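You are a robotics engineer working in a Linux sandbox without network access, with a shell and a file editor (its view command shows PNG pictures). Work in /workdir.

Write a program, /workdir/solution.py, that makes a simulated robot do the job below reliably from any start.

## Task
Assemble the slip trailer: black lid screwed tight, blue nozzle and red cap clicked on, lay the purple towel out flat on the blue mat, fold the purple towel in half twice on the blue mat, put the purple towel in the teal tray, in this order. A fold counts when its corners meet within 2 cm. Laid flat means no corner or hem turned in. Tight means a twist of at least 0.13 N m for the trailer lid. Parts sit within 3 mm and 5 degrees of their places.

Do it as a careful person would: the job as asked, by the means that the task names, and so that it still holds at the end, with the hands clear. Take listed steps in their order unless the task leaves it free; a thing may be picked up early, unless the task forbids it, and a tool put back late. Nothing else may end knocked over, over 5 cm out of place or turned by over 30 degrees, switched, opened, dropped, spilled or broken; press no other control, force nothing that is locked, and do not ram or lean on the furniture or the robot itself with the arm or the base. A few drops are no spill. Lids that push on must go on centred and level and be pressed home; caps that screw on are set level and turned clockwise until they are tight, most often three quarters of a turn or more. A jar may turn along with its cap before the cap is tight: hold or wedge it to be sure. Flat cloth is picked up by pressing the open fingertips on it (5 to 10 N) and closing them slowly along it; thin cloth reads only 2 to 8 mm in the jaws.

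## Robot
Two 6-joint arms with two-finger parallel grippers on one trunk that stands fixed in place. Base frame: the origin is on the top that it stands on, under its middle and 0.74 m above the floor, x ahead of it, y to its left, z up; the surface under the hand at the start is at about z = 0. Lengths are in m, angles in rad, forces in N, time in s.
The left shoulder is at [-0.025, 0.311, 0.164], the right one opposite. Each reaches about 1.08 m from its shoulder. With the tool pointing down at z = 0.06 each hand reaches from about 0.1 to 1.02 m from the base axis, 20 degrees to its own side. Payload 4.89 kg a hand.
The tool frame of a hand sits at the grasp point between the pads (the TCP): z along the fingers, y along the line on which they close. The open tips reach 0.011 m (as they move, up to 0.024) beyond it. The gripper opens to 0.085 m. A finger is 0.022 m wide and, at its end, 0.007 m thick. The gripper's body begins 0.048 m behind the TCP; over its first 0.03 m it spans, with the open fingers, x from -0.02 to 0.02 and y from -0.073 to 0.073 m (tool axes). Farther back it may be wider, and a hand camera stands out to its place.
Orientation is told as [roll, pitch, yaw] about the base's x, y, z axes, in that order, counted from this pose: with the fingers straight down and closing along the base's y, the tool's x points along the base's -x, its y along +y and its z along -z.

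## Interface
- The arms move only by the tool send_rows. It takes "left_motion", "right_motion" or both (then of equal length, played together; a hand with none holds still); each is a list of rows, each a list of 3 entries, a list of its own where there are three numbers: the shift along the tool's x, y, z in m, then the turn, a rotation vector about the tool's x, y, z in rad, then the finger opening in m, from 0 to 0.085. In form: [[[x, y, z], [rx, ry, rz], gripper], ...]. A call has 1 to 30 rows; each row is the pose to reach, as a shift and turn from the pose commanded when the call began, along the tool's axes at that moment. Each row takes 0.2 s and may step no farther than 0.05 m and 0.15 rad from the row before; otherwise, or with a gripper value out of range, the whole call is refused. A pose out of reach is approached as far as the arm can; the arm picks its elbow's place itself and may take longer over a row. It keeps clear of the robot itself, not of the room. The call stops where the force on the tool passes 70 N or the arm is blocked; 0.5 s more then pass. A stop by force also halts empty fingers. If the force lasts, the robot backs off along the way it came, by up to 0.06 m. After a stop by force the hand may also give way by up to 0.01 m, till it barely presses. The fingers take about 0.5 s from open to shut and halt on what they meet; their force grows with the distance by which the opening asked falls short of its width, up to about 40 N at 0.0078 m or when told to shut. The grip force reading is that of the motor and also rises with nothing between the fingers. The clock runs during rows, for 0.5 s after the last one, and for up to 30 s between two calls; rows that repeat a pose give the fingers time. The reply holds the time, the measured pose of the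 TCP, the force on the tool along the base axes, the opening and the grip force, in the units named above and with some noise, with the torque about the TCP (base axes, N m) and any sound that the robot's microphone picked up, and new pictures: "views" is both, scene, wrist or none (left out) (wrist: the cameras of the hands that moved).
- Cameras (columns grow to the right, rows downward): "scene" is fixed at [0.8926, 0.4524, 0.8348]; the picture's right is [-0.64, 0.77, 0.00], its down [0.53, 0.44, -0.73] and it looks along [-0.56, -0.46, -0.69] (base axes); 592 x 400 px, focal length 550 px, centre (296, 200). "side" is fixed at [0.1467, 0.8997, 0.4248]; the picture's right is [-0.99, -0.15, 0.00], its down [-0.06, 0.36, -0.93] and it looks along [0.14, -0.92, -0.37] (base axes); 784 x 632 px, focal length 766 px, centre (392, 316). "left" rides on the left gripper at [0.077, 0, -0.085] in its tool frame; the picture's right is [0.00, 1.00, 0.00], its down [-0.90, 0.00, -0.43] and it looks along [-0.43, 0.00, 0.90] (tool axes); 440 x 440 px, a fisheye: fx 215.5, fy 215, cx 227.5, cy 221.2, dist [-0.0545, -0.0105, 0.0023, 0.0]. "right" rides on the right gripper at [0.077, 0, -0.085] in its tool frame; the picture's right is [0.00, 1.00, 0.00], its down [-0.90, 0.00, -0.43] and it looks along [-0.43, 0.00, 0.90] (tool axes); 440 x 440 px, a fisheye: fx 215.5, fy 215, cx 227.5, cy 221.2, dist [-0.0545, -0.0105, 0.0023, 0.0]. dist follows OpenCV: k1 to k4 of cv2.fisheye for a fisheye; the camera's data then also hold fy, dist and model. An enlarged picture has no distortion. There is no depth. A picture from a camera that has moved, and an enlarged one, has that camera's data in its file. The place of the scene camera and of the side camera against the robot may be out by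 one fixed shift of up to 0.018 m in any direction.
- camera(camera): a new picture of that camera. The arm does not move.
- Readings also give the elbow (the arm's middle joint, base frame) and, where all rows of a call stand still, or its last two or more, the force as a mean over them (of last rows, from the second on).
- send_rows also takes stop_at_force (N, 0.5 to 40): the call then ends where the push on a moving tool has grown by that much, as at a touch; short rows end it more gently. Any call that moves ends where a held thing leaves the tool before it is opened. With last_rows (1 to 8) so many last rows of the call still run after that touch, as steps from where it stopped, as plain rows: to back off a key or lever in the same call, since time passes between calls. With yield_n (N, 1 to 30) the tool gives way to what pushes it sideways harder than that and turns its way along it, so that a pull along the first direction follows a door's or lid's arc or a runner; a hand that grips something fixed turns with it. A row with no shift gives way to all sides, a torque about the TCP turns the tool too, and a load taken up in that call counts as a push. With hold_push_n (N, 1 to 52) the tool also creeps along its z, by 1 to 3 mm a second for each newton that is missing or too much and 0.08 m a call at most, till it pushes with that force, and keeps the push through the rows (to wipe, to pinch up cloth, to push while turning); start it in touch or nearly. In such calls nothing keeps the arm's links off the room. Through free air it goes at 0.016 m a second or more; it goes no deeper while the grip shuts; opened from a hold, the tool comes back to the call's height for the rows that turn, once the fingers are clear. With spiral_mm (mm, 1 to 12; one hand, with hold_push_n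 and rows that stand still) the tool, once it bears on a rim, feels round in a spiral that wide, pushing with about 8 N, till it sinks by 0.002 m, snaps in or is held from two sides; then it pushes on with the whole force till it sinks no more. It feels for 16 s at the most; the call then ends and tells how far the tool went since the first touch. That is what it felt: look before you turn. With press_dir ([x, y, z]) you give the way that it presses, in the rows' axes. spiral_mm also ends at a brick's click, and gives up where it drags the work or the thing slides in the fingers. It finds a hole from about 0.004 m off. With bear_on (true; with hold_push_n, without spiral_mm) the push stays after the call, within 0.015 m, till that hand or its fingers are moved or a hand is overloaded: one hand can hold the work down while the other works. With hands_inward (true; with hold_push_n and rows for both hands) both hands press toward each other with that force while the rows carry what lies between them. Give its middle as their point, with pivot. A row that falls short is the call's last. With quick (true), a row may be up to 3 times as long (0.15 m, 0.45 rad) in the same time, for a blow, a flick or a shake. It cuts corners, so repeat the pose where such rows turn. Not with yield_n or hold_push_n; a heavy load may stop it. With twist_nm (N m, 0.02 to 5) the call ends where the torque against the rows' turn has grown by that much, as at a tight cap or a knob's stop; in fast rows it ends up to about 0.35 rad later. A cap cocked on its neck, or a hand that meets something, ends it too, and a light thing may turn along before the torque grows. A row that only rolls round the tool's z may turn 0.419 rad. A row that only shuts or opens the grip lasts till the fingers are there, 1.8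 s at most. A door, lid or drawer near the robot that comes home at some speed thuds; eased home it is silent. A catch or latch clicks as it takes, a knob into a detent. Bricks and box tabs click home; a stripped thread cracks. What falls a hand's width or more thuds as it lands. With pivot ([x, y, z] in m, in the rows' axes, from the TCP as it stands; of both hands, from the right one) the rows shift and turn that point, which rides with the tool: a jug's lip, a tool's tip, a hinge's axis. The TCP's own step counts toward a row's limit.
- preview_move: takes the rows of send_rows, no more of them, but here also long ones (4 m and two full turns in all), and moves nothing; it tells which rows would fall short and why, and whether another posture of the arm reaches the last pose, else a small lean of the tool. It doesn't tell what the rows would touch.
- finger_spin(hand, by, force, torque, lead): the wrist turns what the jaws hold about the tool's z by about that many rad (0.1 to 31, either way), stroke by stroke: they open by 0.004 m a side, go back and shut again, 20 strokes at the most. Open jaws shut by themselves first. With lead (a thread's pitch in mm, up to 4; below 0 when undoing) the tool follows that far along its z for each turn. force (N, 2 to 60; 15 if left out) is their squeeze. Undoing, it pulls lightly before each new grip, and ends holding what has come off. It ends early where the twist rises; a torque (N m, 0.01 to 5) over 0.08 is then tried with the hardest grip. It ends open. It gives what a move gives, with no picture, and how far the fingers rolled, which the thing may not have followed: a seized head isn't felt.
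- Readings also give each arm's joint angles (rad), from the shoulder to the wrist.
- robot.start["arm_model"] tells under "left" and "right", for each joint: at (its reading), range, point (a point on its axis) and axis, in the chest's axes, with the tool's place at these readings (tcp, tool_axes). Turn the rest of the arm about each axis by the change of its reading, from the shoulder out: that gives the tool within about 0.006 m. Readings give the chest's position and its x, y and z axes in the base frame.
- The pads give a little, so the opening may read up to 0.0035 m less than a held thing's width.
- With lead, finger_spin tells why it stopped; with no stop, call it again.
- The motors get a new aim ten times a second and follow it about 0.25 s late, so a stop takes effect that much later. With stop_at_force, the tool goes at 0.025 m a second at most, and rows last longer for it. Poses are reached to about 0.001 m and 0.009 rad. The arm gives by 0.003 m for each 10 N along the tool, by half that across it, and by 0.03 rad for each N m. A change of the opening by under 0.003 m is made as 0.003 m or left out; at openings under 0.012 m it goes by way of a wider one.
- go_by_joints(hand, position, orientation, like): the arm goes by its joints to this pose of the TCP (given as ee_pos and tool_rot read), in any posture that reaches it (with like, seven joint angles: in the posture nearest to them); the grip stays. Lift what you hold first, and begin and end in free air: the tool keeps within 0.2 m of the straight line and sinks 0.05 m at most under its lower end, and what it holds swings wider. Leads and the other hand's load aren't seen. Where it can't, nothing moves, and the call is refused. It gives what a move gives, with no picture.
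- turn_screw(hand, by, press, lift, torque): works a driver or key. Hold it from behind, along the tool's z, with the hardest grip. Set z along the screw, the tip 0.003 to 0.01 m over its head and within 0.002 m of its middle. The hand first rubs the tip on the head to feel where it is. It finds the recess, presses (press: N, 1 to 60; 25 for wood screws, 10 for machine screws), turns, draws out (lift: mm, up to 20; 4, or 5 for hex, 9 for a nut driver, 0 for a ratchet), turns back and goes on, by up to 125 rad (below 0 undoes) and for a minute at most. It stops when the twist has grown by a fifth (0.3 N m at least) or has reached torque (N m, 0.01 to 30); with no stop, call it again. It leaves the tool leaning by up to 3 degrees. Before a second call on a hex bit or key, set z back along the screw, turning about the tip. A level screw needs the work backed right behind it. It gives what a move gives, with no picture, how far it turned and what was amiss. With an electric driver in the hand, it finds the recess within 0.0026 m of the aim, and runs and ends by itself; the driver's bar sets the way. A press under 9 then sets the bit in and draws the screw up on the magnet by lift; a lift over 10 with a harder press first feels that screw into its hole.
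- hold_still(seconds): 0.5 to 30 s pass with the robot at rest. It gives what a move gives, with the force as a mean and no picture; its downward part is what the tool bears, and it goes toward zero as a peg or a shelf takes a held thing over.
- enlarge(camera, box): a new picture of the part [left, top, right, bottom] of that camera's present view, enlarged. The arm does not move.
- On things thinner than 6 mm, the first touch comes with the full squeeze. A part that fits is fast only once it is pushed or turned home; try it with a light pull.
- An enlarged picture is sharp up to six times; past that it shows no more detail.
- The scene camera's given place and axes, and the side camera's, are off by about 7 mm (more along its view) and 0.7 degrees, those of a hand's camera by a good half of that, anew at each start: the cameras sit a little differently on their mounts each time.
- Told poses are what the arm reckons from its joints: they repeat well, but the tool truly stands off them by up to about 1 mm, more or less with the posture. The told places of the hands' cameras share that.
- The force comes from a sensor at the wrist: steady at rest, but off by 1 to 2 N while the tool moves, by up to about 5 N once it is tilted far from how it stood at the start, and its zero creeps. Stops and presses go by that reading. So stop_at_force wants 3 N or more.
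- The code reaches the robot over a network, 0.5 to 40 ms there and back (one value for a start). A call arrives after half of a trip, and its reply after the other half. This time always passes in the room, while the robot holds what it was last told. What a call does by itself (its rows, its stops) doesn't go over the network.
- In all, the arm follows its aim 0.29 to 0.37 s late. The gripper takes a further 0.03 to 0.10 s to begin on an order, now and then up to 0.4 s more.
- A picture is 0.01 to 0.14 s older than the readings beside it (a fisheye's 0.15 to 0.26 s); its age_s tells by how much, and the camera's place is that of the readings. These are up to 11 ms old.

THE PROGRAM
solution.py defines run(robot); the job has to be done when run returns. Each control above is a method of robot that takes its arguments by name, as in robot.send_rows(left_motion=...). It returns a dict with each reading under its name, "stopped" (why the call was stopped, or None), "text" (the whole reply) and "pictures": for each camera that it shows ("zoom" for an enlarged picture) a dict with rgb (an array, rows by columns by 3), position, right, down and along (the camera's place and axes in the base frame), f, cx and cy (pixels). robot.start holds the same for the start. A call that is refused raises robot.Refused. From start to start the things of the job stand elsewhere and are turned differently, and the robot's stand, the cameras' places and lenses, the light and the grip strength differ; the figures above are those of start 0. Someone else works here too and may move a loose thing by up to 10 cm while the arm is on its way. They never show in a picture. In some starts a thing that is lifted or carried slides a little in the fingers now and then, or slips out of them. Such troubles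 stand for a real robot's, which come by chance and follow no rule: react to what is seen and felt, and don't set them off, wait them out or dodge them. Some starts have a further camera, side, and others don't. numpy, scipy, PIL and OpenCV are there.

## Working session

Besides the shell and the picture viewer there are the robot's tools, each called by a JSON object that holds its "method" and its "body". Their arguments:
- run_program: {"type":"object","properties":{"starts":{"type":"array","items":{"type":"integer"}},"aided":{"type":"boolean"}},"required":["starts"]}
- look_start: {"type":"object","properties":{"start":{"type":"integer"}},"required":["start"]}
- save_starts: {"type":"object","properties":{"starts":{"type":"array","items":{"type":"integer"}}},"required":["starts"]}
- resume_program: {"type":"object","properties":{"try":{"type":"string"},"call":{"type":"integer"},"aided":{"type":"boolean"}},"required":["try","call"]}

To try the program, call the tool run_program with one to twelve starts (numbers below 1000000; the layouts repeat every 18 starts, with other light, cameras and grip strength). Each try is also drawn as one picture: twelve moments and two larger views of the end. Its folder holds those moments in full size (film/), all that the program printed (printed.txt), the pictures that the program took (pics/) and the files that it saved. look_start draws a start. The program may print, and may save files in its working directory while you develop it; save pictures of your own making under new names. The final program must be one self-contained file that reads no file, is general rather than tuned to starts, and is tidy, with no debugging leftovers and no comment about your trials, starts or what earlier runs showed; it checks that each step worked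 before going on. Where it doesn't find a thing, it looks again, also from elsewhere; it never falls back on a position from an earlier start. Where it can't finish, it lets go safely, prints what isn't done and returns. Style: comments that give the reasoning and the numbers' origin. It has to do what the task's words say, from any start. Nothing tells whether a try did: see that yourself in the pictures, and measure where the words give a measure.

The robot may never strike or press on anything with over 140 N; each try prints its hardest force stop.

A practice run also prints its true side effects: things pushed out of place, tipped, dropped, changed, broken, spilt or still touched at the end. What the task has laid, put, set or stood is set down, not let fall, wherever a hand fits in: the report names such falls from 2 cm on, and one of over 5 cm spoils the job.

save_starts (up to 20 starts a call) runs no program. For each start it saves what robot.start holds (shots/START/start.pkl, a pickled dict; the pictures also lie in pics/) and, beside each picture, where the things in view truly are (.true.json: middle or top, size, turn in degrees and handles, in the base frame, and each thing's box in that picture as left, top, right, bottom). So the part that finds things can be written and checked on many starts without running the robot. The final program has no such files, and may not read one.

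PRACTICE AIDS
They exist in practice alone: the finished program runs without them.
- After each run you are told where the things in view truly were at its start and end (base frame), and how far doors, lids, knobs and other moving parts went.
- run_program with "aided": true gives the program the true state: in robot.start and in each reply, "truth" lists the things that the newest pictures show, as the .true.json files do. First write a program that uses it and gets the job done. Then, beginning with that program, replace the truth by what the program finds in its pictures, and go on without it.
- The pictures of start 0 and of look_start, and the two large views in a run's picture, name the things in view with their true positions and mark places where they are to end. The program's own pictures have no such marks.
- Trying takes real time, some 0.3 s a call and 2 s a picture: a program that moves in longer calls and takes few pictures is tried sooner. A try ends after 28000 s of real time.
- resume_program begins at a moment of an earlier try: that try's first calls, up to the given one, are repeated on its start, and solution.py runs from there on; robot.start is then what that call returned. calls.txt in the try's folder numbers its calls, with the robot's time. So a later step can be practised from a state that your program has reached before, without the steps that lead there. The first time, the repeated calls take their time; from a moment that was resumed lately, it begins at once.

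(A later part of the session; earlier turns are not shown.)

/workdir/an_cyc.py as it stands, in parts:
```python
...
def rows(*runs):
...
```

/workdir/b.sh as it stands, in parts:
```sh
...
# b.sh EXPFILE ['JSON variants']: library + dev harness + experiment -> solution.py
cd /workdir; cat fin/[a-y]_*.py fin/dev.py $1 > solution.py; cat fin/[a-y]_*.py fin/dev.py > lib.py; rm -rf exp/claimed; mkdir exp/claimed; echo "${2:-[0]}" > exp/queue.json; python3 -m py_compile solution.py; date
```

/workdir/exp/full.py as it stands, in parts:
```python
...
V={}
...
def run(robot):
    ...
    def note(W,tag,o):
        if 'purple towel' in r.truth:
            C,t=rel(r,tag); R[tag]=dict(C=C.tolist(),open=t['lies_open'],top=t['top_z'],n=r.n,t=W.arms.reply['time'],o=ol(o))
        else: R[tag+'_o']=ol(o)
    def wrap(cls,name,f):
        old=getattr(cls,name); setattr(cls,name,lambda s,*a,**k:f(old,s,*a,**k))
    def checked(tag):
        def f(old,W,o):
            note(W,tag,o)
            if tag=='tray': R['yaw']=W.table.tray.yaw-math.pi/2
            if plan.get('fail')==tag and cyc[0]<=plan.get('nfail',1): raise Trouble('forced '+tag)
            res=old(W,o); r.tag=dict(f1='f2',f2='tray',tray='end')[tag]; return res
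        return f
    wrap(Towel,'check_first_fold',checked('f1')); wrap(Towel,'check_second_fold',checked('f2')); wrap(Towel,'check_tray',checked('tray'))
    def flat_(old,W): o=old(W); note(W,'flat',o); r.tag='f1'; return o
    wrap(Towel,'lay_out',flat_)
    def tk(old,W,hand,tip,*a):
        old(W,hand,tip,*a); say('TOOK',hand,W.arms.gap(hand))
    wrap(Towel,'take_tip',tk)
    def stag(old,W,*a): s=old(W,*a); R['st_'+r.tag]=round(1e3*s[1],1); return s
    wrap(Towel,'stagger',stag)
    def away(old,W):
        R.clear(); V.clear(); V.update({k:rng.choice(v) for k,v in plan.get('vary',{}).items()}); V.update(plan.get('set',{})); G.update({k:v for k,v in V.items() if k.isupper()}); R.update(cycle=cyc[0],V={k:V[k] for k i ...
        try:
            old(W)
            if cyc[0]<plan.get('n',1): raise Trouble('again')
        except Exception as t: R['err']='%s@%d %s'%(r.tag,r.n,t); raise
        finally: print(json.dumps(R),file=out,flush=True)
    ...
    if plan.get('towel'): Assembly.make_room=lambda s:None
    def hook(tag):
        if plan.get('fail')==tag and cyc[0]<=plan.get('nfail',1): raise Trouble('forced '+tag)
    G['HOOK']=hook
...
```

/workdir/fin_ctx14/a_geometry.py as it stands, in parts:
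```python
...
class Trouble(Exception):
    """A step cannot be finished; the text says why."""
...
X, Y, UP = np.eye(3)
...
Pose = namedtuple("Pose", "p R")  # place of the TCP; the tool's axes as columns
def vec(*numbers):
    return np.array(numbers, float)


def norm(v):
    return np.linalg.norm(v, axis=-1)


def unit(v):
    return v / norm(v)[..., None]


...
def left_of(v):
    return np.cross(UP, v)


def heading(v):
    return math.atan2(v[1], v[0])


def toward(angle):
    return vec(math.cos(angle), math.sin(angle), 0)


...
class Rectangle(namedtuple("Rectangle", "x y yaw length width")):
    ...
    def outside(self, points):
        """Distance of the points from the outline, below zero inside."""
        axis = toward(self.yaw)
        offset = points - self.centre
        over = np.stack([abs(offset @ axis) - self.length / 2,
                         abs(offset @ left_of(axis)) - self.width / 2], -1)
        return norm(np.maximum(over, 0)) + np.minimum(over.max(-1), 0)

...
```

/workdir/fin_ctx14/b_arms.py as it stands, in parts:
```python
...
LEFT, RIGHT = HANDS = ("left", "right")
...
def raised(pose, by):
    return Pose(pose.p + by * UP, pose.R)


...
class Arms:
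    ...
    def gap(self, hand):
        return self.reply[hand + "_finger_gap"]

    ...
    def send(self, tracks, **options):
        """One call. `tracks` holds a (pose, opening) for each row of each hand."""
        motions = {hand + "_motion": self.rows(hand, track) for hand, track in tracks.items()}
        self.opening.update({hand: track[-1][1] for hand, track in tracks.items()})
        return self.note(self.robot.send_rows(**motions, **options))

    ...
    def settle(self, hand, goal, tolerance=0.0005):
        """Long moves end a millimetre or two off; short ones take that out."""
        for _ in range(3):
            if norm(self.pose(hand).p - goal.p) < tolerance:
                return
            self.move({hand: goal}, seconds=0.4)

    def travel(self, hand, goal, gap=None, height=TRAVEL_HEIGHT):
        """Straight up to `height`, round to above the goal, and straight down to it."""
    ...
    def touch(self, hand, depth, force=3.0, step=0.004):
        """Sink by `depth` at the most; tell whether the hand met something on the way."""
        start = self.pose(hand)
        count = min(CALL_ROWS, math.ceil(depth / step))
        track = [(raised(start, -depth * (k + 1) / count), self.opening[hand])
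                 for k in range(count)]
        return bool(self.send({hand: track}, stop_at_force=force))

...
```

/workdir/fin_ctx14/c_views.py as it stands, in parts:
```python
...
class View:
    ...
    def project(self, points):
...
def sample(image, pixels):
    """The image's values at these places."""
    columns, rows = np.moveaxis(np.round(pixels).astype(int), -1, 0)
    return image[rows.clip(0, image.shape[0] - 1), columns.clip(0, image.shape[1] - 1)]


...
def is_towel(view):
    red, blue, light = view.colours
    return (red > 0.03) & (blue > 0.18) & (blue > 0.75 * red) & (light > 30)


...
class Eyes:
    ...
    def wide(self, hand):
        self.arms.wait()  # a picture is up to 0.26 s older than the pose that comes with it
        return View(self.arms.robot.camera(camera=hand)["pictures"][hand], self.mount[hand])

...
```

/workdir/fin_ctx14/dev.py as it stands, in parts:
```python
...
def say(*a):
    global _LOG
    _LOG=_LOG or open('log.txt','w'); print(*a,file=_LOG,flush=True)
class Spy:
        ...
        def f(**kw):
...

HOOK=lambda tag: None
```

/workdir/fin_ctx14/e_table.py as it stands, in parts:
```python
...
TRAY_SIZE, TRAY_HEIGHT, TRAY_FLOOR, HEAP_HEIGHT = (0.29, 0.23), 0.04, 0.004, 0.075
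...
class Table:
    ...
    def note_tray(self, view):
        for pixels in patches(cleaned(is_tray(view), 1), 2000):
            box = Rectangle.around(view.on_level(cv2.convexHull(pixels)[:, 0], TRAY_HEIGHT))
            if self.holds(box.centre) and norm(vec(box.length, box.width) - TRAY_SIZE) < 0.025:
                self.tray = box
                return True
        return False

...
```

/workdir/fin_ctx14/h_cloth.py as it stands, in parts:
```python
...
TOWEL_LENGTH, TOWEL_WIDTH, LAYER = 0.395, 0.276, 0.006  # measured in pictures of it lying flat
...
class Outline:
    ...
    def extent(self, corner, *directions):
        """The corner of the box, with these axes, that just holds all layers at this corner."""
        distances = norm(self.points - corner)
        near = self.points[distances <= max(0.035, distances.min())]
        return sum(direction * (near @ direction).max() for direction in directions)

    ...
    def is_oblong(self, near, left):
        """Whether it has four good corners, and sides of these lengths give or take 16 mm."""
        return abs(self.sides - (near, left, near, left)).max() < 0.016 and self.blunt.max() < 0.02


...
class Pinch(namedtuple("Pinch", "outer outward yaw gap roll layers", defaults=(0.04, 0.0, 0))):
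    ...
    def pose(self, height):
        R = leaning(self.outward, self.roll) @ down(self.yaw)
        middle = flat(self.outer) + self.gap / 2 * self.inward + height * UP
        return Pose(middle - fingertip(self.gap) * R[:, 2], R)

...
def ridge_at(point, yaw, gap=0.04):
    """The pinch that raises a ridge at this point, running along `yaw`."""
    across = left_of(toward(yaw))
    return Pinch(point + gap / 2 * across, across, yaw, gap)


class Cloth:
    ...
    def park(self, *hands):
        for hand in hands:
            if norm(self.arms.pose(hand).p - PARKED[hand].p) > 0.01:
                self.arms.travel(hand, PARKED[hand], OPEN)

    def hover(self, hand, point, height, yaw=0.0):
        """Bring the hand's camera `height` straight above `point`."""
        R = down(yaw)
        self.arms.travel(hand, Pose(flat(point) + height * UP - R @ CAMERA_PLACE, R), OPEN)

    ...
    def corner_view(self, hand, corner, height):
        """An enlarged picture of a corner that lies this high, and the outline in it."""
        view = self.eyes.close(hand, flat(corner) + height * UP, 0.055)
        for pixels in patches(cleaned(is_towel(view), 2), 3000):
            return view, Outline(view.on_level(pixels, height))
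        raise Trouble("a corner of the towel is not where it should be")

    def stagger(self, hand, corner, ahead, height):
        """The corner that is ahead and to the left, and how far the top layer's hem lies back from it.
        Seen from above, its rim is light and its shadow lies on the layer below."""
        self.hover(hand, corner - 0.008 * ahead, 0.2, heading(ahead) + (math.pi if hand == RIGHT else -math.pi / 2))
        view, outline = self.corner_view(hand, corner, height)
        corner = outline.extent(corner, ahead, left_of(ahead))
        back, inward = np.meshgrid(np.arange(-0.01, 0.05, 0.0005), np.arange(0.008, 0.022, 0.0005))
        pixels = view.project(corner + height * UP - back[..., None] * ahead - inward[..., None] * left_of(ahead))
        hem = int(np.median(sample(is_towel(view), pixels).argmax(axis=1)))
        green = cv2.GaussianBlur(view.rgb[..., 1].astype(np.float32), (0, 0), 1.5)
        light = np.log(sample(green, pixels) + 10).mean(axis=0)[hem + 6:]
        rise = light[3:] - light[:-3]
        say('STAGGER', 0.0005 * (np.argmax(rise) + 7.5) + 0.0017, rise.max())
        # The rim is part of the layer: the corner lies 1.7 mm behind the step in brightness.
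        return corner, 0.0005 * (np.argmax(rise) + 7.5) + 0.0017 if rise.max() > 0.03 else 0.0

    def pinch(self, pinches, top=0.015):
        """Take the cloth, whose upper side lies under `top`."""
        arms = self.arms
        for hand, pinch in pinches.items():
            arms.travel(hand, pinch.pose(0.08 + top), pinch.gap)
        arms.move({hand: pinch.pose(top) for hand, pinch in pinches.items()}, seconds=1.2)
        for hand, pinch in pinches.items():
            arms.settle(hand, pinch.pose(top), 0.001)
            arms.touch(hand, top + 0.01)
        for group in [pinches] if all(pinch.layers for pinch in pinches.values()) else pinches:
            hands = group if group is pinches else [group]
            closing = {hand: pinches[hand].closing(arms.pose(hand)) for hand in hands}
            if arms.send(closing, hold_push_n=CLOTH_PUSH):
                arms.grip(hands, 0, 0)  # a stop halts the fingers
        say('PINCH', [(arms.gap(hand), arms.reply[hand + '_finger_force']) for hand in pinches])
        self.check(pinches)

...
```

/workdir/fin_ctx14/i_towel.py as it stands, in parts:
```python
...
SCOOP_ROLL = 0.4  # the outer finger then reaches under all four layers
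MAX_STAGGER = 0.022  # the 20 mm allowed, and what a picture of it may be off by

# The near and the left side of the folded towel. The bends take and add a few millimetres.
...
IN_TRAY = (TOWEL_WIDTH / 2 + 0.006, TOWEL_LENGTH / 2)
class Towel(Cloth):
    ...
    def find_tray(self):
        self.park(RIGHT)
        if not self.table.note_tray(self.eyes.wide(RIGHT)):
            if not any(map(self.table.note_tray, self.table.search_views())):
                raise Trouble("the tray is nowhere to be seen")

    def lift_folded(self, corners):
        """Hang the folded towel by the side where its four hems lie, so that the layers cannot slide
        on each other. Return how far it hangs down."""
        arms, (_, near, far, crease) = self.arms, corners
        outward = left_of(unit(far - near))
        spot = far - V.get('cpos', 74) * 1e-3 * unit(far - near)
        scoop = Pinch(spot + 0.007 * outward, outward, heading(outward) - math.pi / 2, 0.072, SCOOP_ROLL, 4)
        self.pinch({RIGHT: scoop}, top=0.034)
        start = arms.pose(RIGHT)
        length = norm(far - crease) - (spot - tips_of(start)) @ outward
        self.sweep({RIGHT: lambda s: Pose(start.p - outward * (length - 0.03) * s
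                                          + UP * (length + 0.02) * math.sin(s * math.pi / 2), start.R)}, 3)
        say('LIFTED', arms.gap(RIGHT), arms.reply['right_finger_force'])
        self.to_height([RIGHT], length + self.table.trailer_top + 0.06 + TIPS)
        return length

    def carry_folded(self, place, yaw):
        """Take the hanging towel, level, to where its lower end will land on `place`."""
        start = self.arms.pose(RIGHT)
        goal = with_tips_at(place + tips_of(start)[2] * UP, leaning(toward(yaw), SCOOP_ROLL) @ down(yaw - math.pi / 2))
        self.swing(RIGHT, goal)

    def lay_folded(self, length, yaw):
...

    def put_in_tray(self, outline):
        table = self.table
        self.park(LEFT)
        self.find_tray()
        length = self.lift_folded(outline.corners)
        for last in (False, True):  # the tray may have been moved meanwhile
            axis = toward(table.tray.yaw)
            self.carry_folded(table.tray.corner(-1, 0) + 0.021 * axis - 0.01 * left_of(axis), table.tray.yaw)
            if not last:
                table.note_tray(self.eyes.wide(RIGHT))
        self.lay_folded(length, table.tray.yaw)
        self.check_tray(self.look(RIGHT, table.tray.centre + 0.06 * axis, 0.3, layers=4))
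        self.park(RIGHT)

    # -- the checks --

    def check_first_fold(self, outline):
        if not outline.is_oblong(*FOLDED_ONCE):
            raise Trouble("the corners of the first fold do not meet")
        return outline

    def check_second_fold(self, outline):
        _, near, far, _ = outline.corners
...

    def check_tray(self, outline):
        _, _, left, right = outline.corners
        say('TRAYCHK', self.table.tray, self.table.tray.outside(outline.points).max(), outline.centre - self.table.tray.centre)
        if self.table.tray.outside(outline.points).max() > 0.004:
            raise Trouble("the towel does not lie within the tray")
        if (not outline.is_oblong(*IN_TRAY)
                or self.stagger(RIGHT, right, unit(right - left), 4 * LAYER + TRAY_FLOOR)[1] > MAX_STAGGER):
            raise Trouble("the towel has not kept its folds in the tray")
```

```bash
cd /workdir && python3 - <<'E'
import re
p='fin/h_cloth.py'; s=open(p).read()
old=s[s.index('        """The corner that is ahead and to the left, and how far'):s.index('    def pinch(self, pinches')]
new='''        """The corner that is ahead and to the left, and how far the top layer's hem lies back from it.
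        Seen from above, that hem is a line greyer than the cloth, in light and in shadow alike."""
        yaw = heading(ahead) + (math.pi if hand == RIGHT else -math.pi / 2)
        self.hover(hand, corner - 0.008 * ahead, 0.2, yaw)
        view, outline = self.corner_view(hand, corner, height)
        aside, step = left_of(ahead), 0.0005
        corner = outline.extent(corner, ahead, aside)
        back, inward = np.meshgrid(np.arange(-0.01, 0.05, step), np.arange(0.008, 0.022, step))
        pixels = view.project(corner + height * UP - back[..., None] * ahead - inward[..., None] * aside)
        edge = int(np.median(sample(is_towel(view), pixels).argmax(axis=1)))
        soft = np.log(cv2.GaussianBlur(view.rgb.astype(np.float32), (0, 0), 1.5) + 10)
        # The first 5 steps still have some of the background's colour.
        grey = sample(soft @ vec(-0.5, 1, -0.5), pixels).mean(axis=0)[edge + 5:]
        line = grey[4:-4] - (grey[:-8] + grey[8:]) / 2
        say('STAGGER', step * (np.argmax(line) + 9) + 0.001, line.max())
        # A hem stands out by 0.02 or more, and its corner lies 1 mm behind the line's middle.
        return corner, step * (np.argmax(line) + 5 + 4) + 0.001 if line.max() > 0.012 else 0.0

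'''
s=s.replace(old,new); open(p,'w').write(s)

p='fin/i_towel.py'; s=open(p).read()
old=s[s.index('    def put_in_tray(self'):s.index('    # -- the checks --')]
new='''    def square_up(self, corner, stagger):
        """Slide the towel against the tray's wall, like a stack of paper. The wall holds back the
        layers that stand out, till the top one is only 8 mm behind them; any more lifts its corner."""
        arms, tray = self.arms, self.table.tray
        axis, ahead = toward(tray.yaw), toward(tray.yaw - math.pi / 2)
        run = TRAY_WALL - (corner - tray.centre) @ ahead + stagger - 0.008
        above = ridge_at(corner - 0.055 * axis - 0.04 * ahead, heading(ahead), 0.07).pose(0.05)
        arms.travel(RIGHT, above, 0.07)
        arms.settle(RIGHT, above, 0.001)
        arms.touch(RIGHT, 0.045)
        start = arms.pose(RIGHT)
        runs = (0, *np.linspace(0, run, np.clip(round(run / 0.005), 2, 20) + 1), run)
        say('SLIDE', run, stagger)
        arms.send({RIGHT: [(Pose(start.p + part * ahead, start.R), 0.07) for part in runs]}, hold_push_n=6)
        arms.send({RIGHT: [(raised(arms.pose(RIGHT), lift), 0.07) for lift in (0.01, 0.025, 0.05)]})

    def put_in_tray(self, outline):
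        table = self.table
        self.park(LEFT)
        self.find_tray()
        length = self.lift_folded(outline.corners)
        for last in (False, True):  # the tray may have been moved meanwhile
            axis = toward(table.tray.yaw)
            self.carry_folded(table.tray.corner(-1, 0) + 0.021 * axis - 0.01 * left_of(axis), table.tray.yaw)
            if not last:
                table.note_tray(self.eyes.wide(RIGHT))
        say('CARRIED', self.arms.gap(RIGHT))
        if self.arms.gap(RIGHT) < 0.01:  # four layers read 11 mm or more
            raise Trouble("a layer of the towel has slipped out of the fingers")
        self.lay_folded(length, table.tray.yaw)
        corner, stagger = self.check_tray()
        for enough in (0.012, 0.016, 0.018):
            if stagger > enough:
                self.square_up(corner, stagger)
                corner, stagger = self.check_tray()
        if stagger > MAX_STAGGER:
            raise Trouble("the corners do not meet in the tray")
        self.park(RIGHT)

'''
s=s.replace(old,new)
old=s[s.index('    def check_tray(self'):]
new='''    def check_tray(self):
        """Check that the towel lies folded in the tray; return its open corner and the stagger there."""
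        table = self.table
        self.hover(RIGHT, table.tray.centre + 0.06 * toward(table.tray.yaw), 0.3)
        view = self.eyes.wide(RIGHT)
        table.note_tray(view)
        outline = self.outline(view, 3.5 * LAYER)
        HOOK('in tray', outline)
        say('TRAYCHK', table.tray, table.tray.outside(outline.points).max(), outline.centre - table.tray.centre)
        if table.tray.outside(outline.points).max() > 0.004:
            raise Trouble("the towel does not lie within the tray")
        if not outline.is_oblong(*IN_TRAY):
            raise Trouble("the towel has not kept its folds in the tray")
        _, _, left, right = outline.corners
        return self.stagger(RIGHT, right, unit(right - left), 4 * LAYER + TRAY_FLOOR)
'''
s=s.replace(old,new)
s=s.replace("MAX_STAGGER = 0.022  # the 20 mm allowed, and what a picture of it may be off by\n","MAX_STAGGER = 0.02  # as the task allows\nTRAY_WALL = 0.1086  # from the tray's middle to a hem that touches its long wall\n")
s=s.replace("spot = far - V.get('cpos', 74) * 1e-3 * unit(far - near)","spot = far - 0.074 * unit(far - near)")
open(p,'w').write(s)

p='fin/dev.py'; s=open(p).read(); s=s.replace("HOOK=lambda tag: None","HOOK=lambda tag,*a: None"); open(p,'w').write(s)
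p='exp/full.py'; s=open(p).read()
s=s.replace("; wrap(Towel,'check_tray',checked('tray'))","")
s=s.replace("""    def hook(tag):
""","""    WW=[]
    def hook(tag,o=None):
        if tag=='in tray':
            W=WW[-1]; note(W,'tray',o); R['yaw']=W.table.tray.yaw-math.pi/2
            if 'tray' in R: R.setdefault('trays',[]).append(R['tray'])
""")
s=s.replace("        R.clear(); V.clear();","        WW.append(W); R.clear(); V.clear();")
s=s.replace("R['st_'+r.tag]=round(1e3*s[1],1); return s","R['st_'+r.tag]=round(1e3*s[1],1); R.setdefault('sts',[]).append((r.tag,round(1e3*s[1],1))); return s")
open(p,'w').write(s)
E
cat > an_tray.py <<'E'
import sys,json
from an_cyc import *
for R in rows(*sys.argv[1:]):
    s='%d.%d t%d'%(R['start'],R['cycle'],R['trails'])+' '.join(' %s=%s'%kv for kv in R['V'].items())
    if 'flat' in R: s+=' o%.2f'%R['flat']['open']
    st=[v for t,v in R.get('sts',[]) if t=='tray']
    if 'f2' in R: s+=' mat %s/%s=%.0f st%s'%(f(R['f2r'][:,0]),f(R['f2r'][:,1]),R['f2x'],R.get('st_f2'))
    g=re.findall(r'CARRIED ([\d.]+)',R['log']); s+=' g%d'%(1e4*float(g[0])) if g else ''
    runs=re.findall(r'SLIDE ([\d.-]+)',R['log'])
    for k,t in enumerate(R.get('trays',[])):
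        D,C,B,A=R['idx']; yaw=R['yaw']; G=1e3*np.array(t['C']); M=np.array([[np.cos(yaw),np.sin(yaw)],[-np.sin(yaw),np.cos(yaw)]]); r=(G[[B,C,D]]-G[A])[:,:2]@M.T
        s+=' | %s/%s z%d=%.0f st%s'%(f(r[:,0]),f(r[:,1]),G[:,2].max(),np.linalg.norm(G[:,None,:2]-G[None,:,:2],axis=-1).max(),st[k] if k<len(st) else '-')
        if k<len(runs): s+=' >%d'%round(1e3*float(runs[k]))
    print(s,R.get('err','')[:60])
E
./b.sh exp/full.py '[{"towel":1,"tries":3}]'; python3 -c "
print([s for s in range(216,234) if s%18 not in (6,8,15)])"
```

```text
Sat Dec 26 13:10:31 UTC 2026
[216, 217, 218, 219, 220, 221, 223, 225, 226, 227, 228, 229, 230, 232, 233]
```

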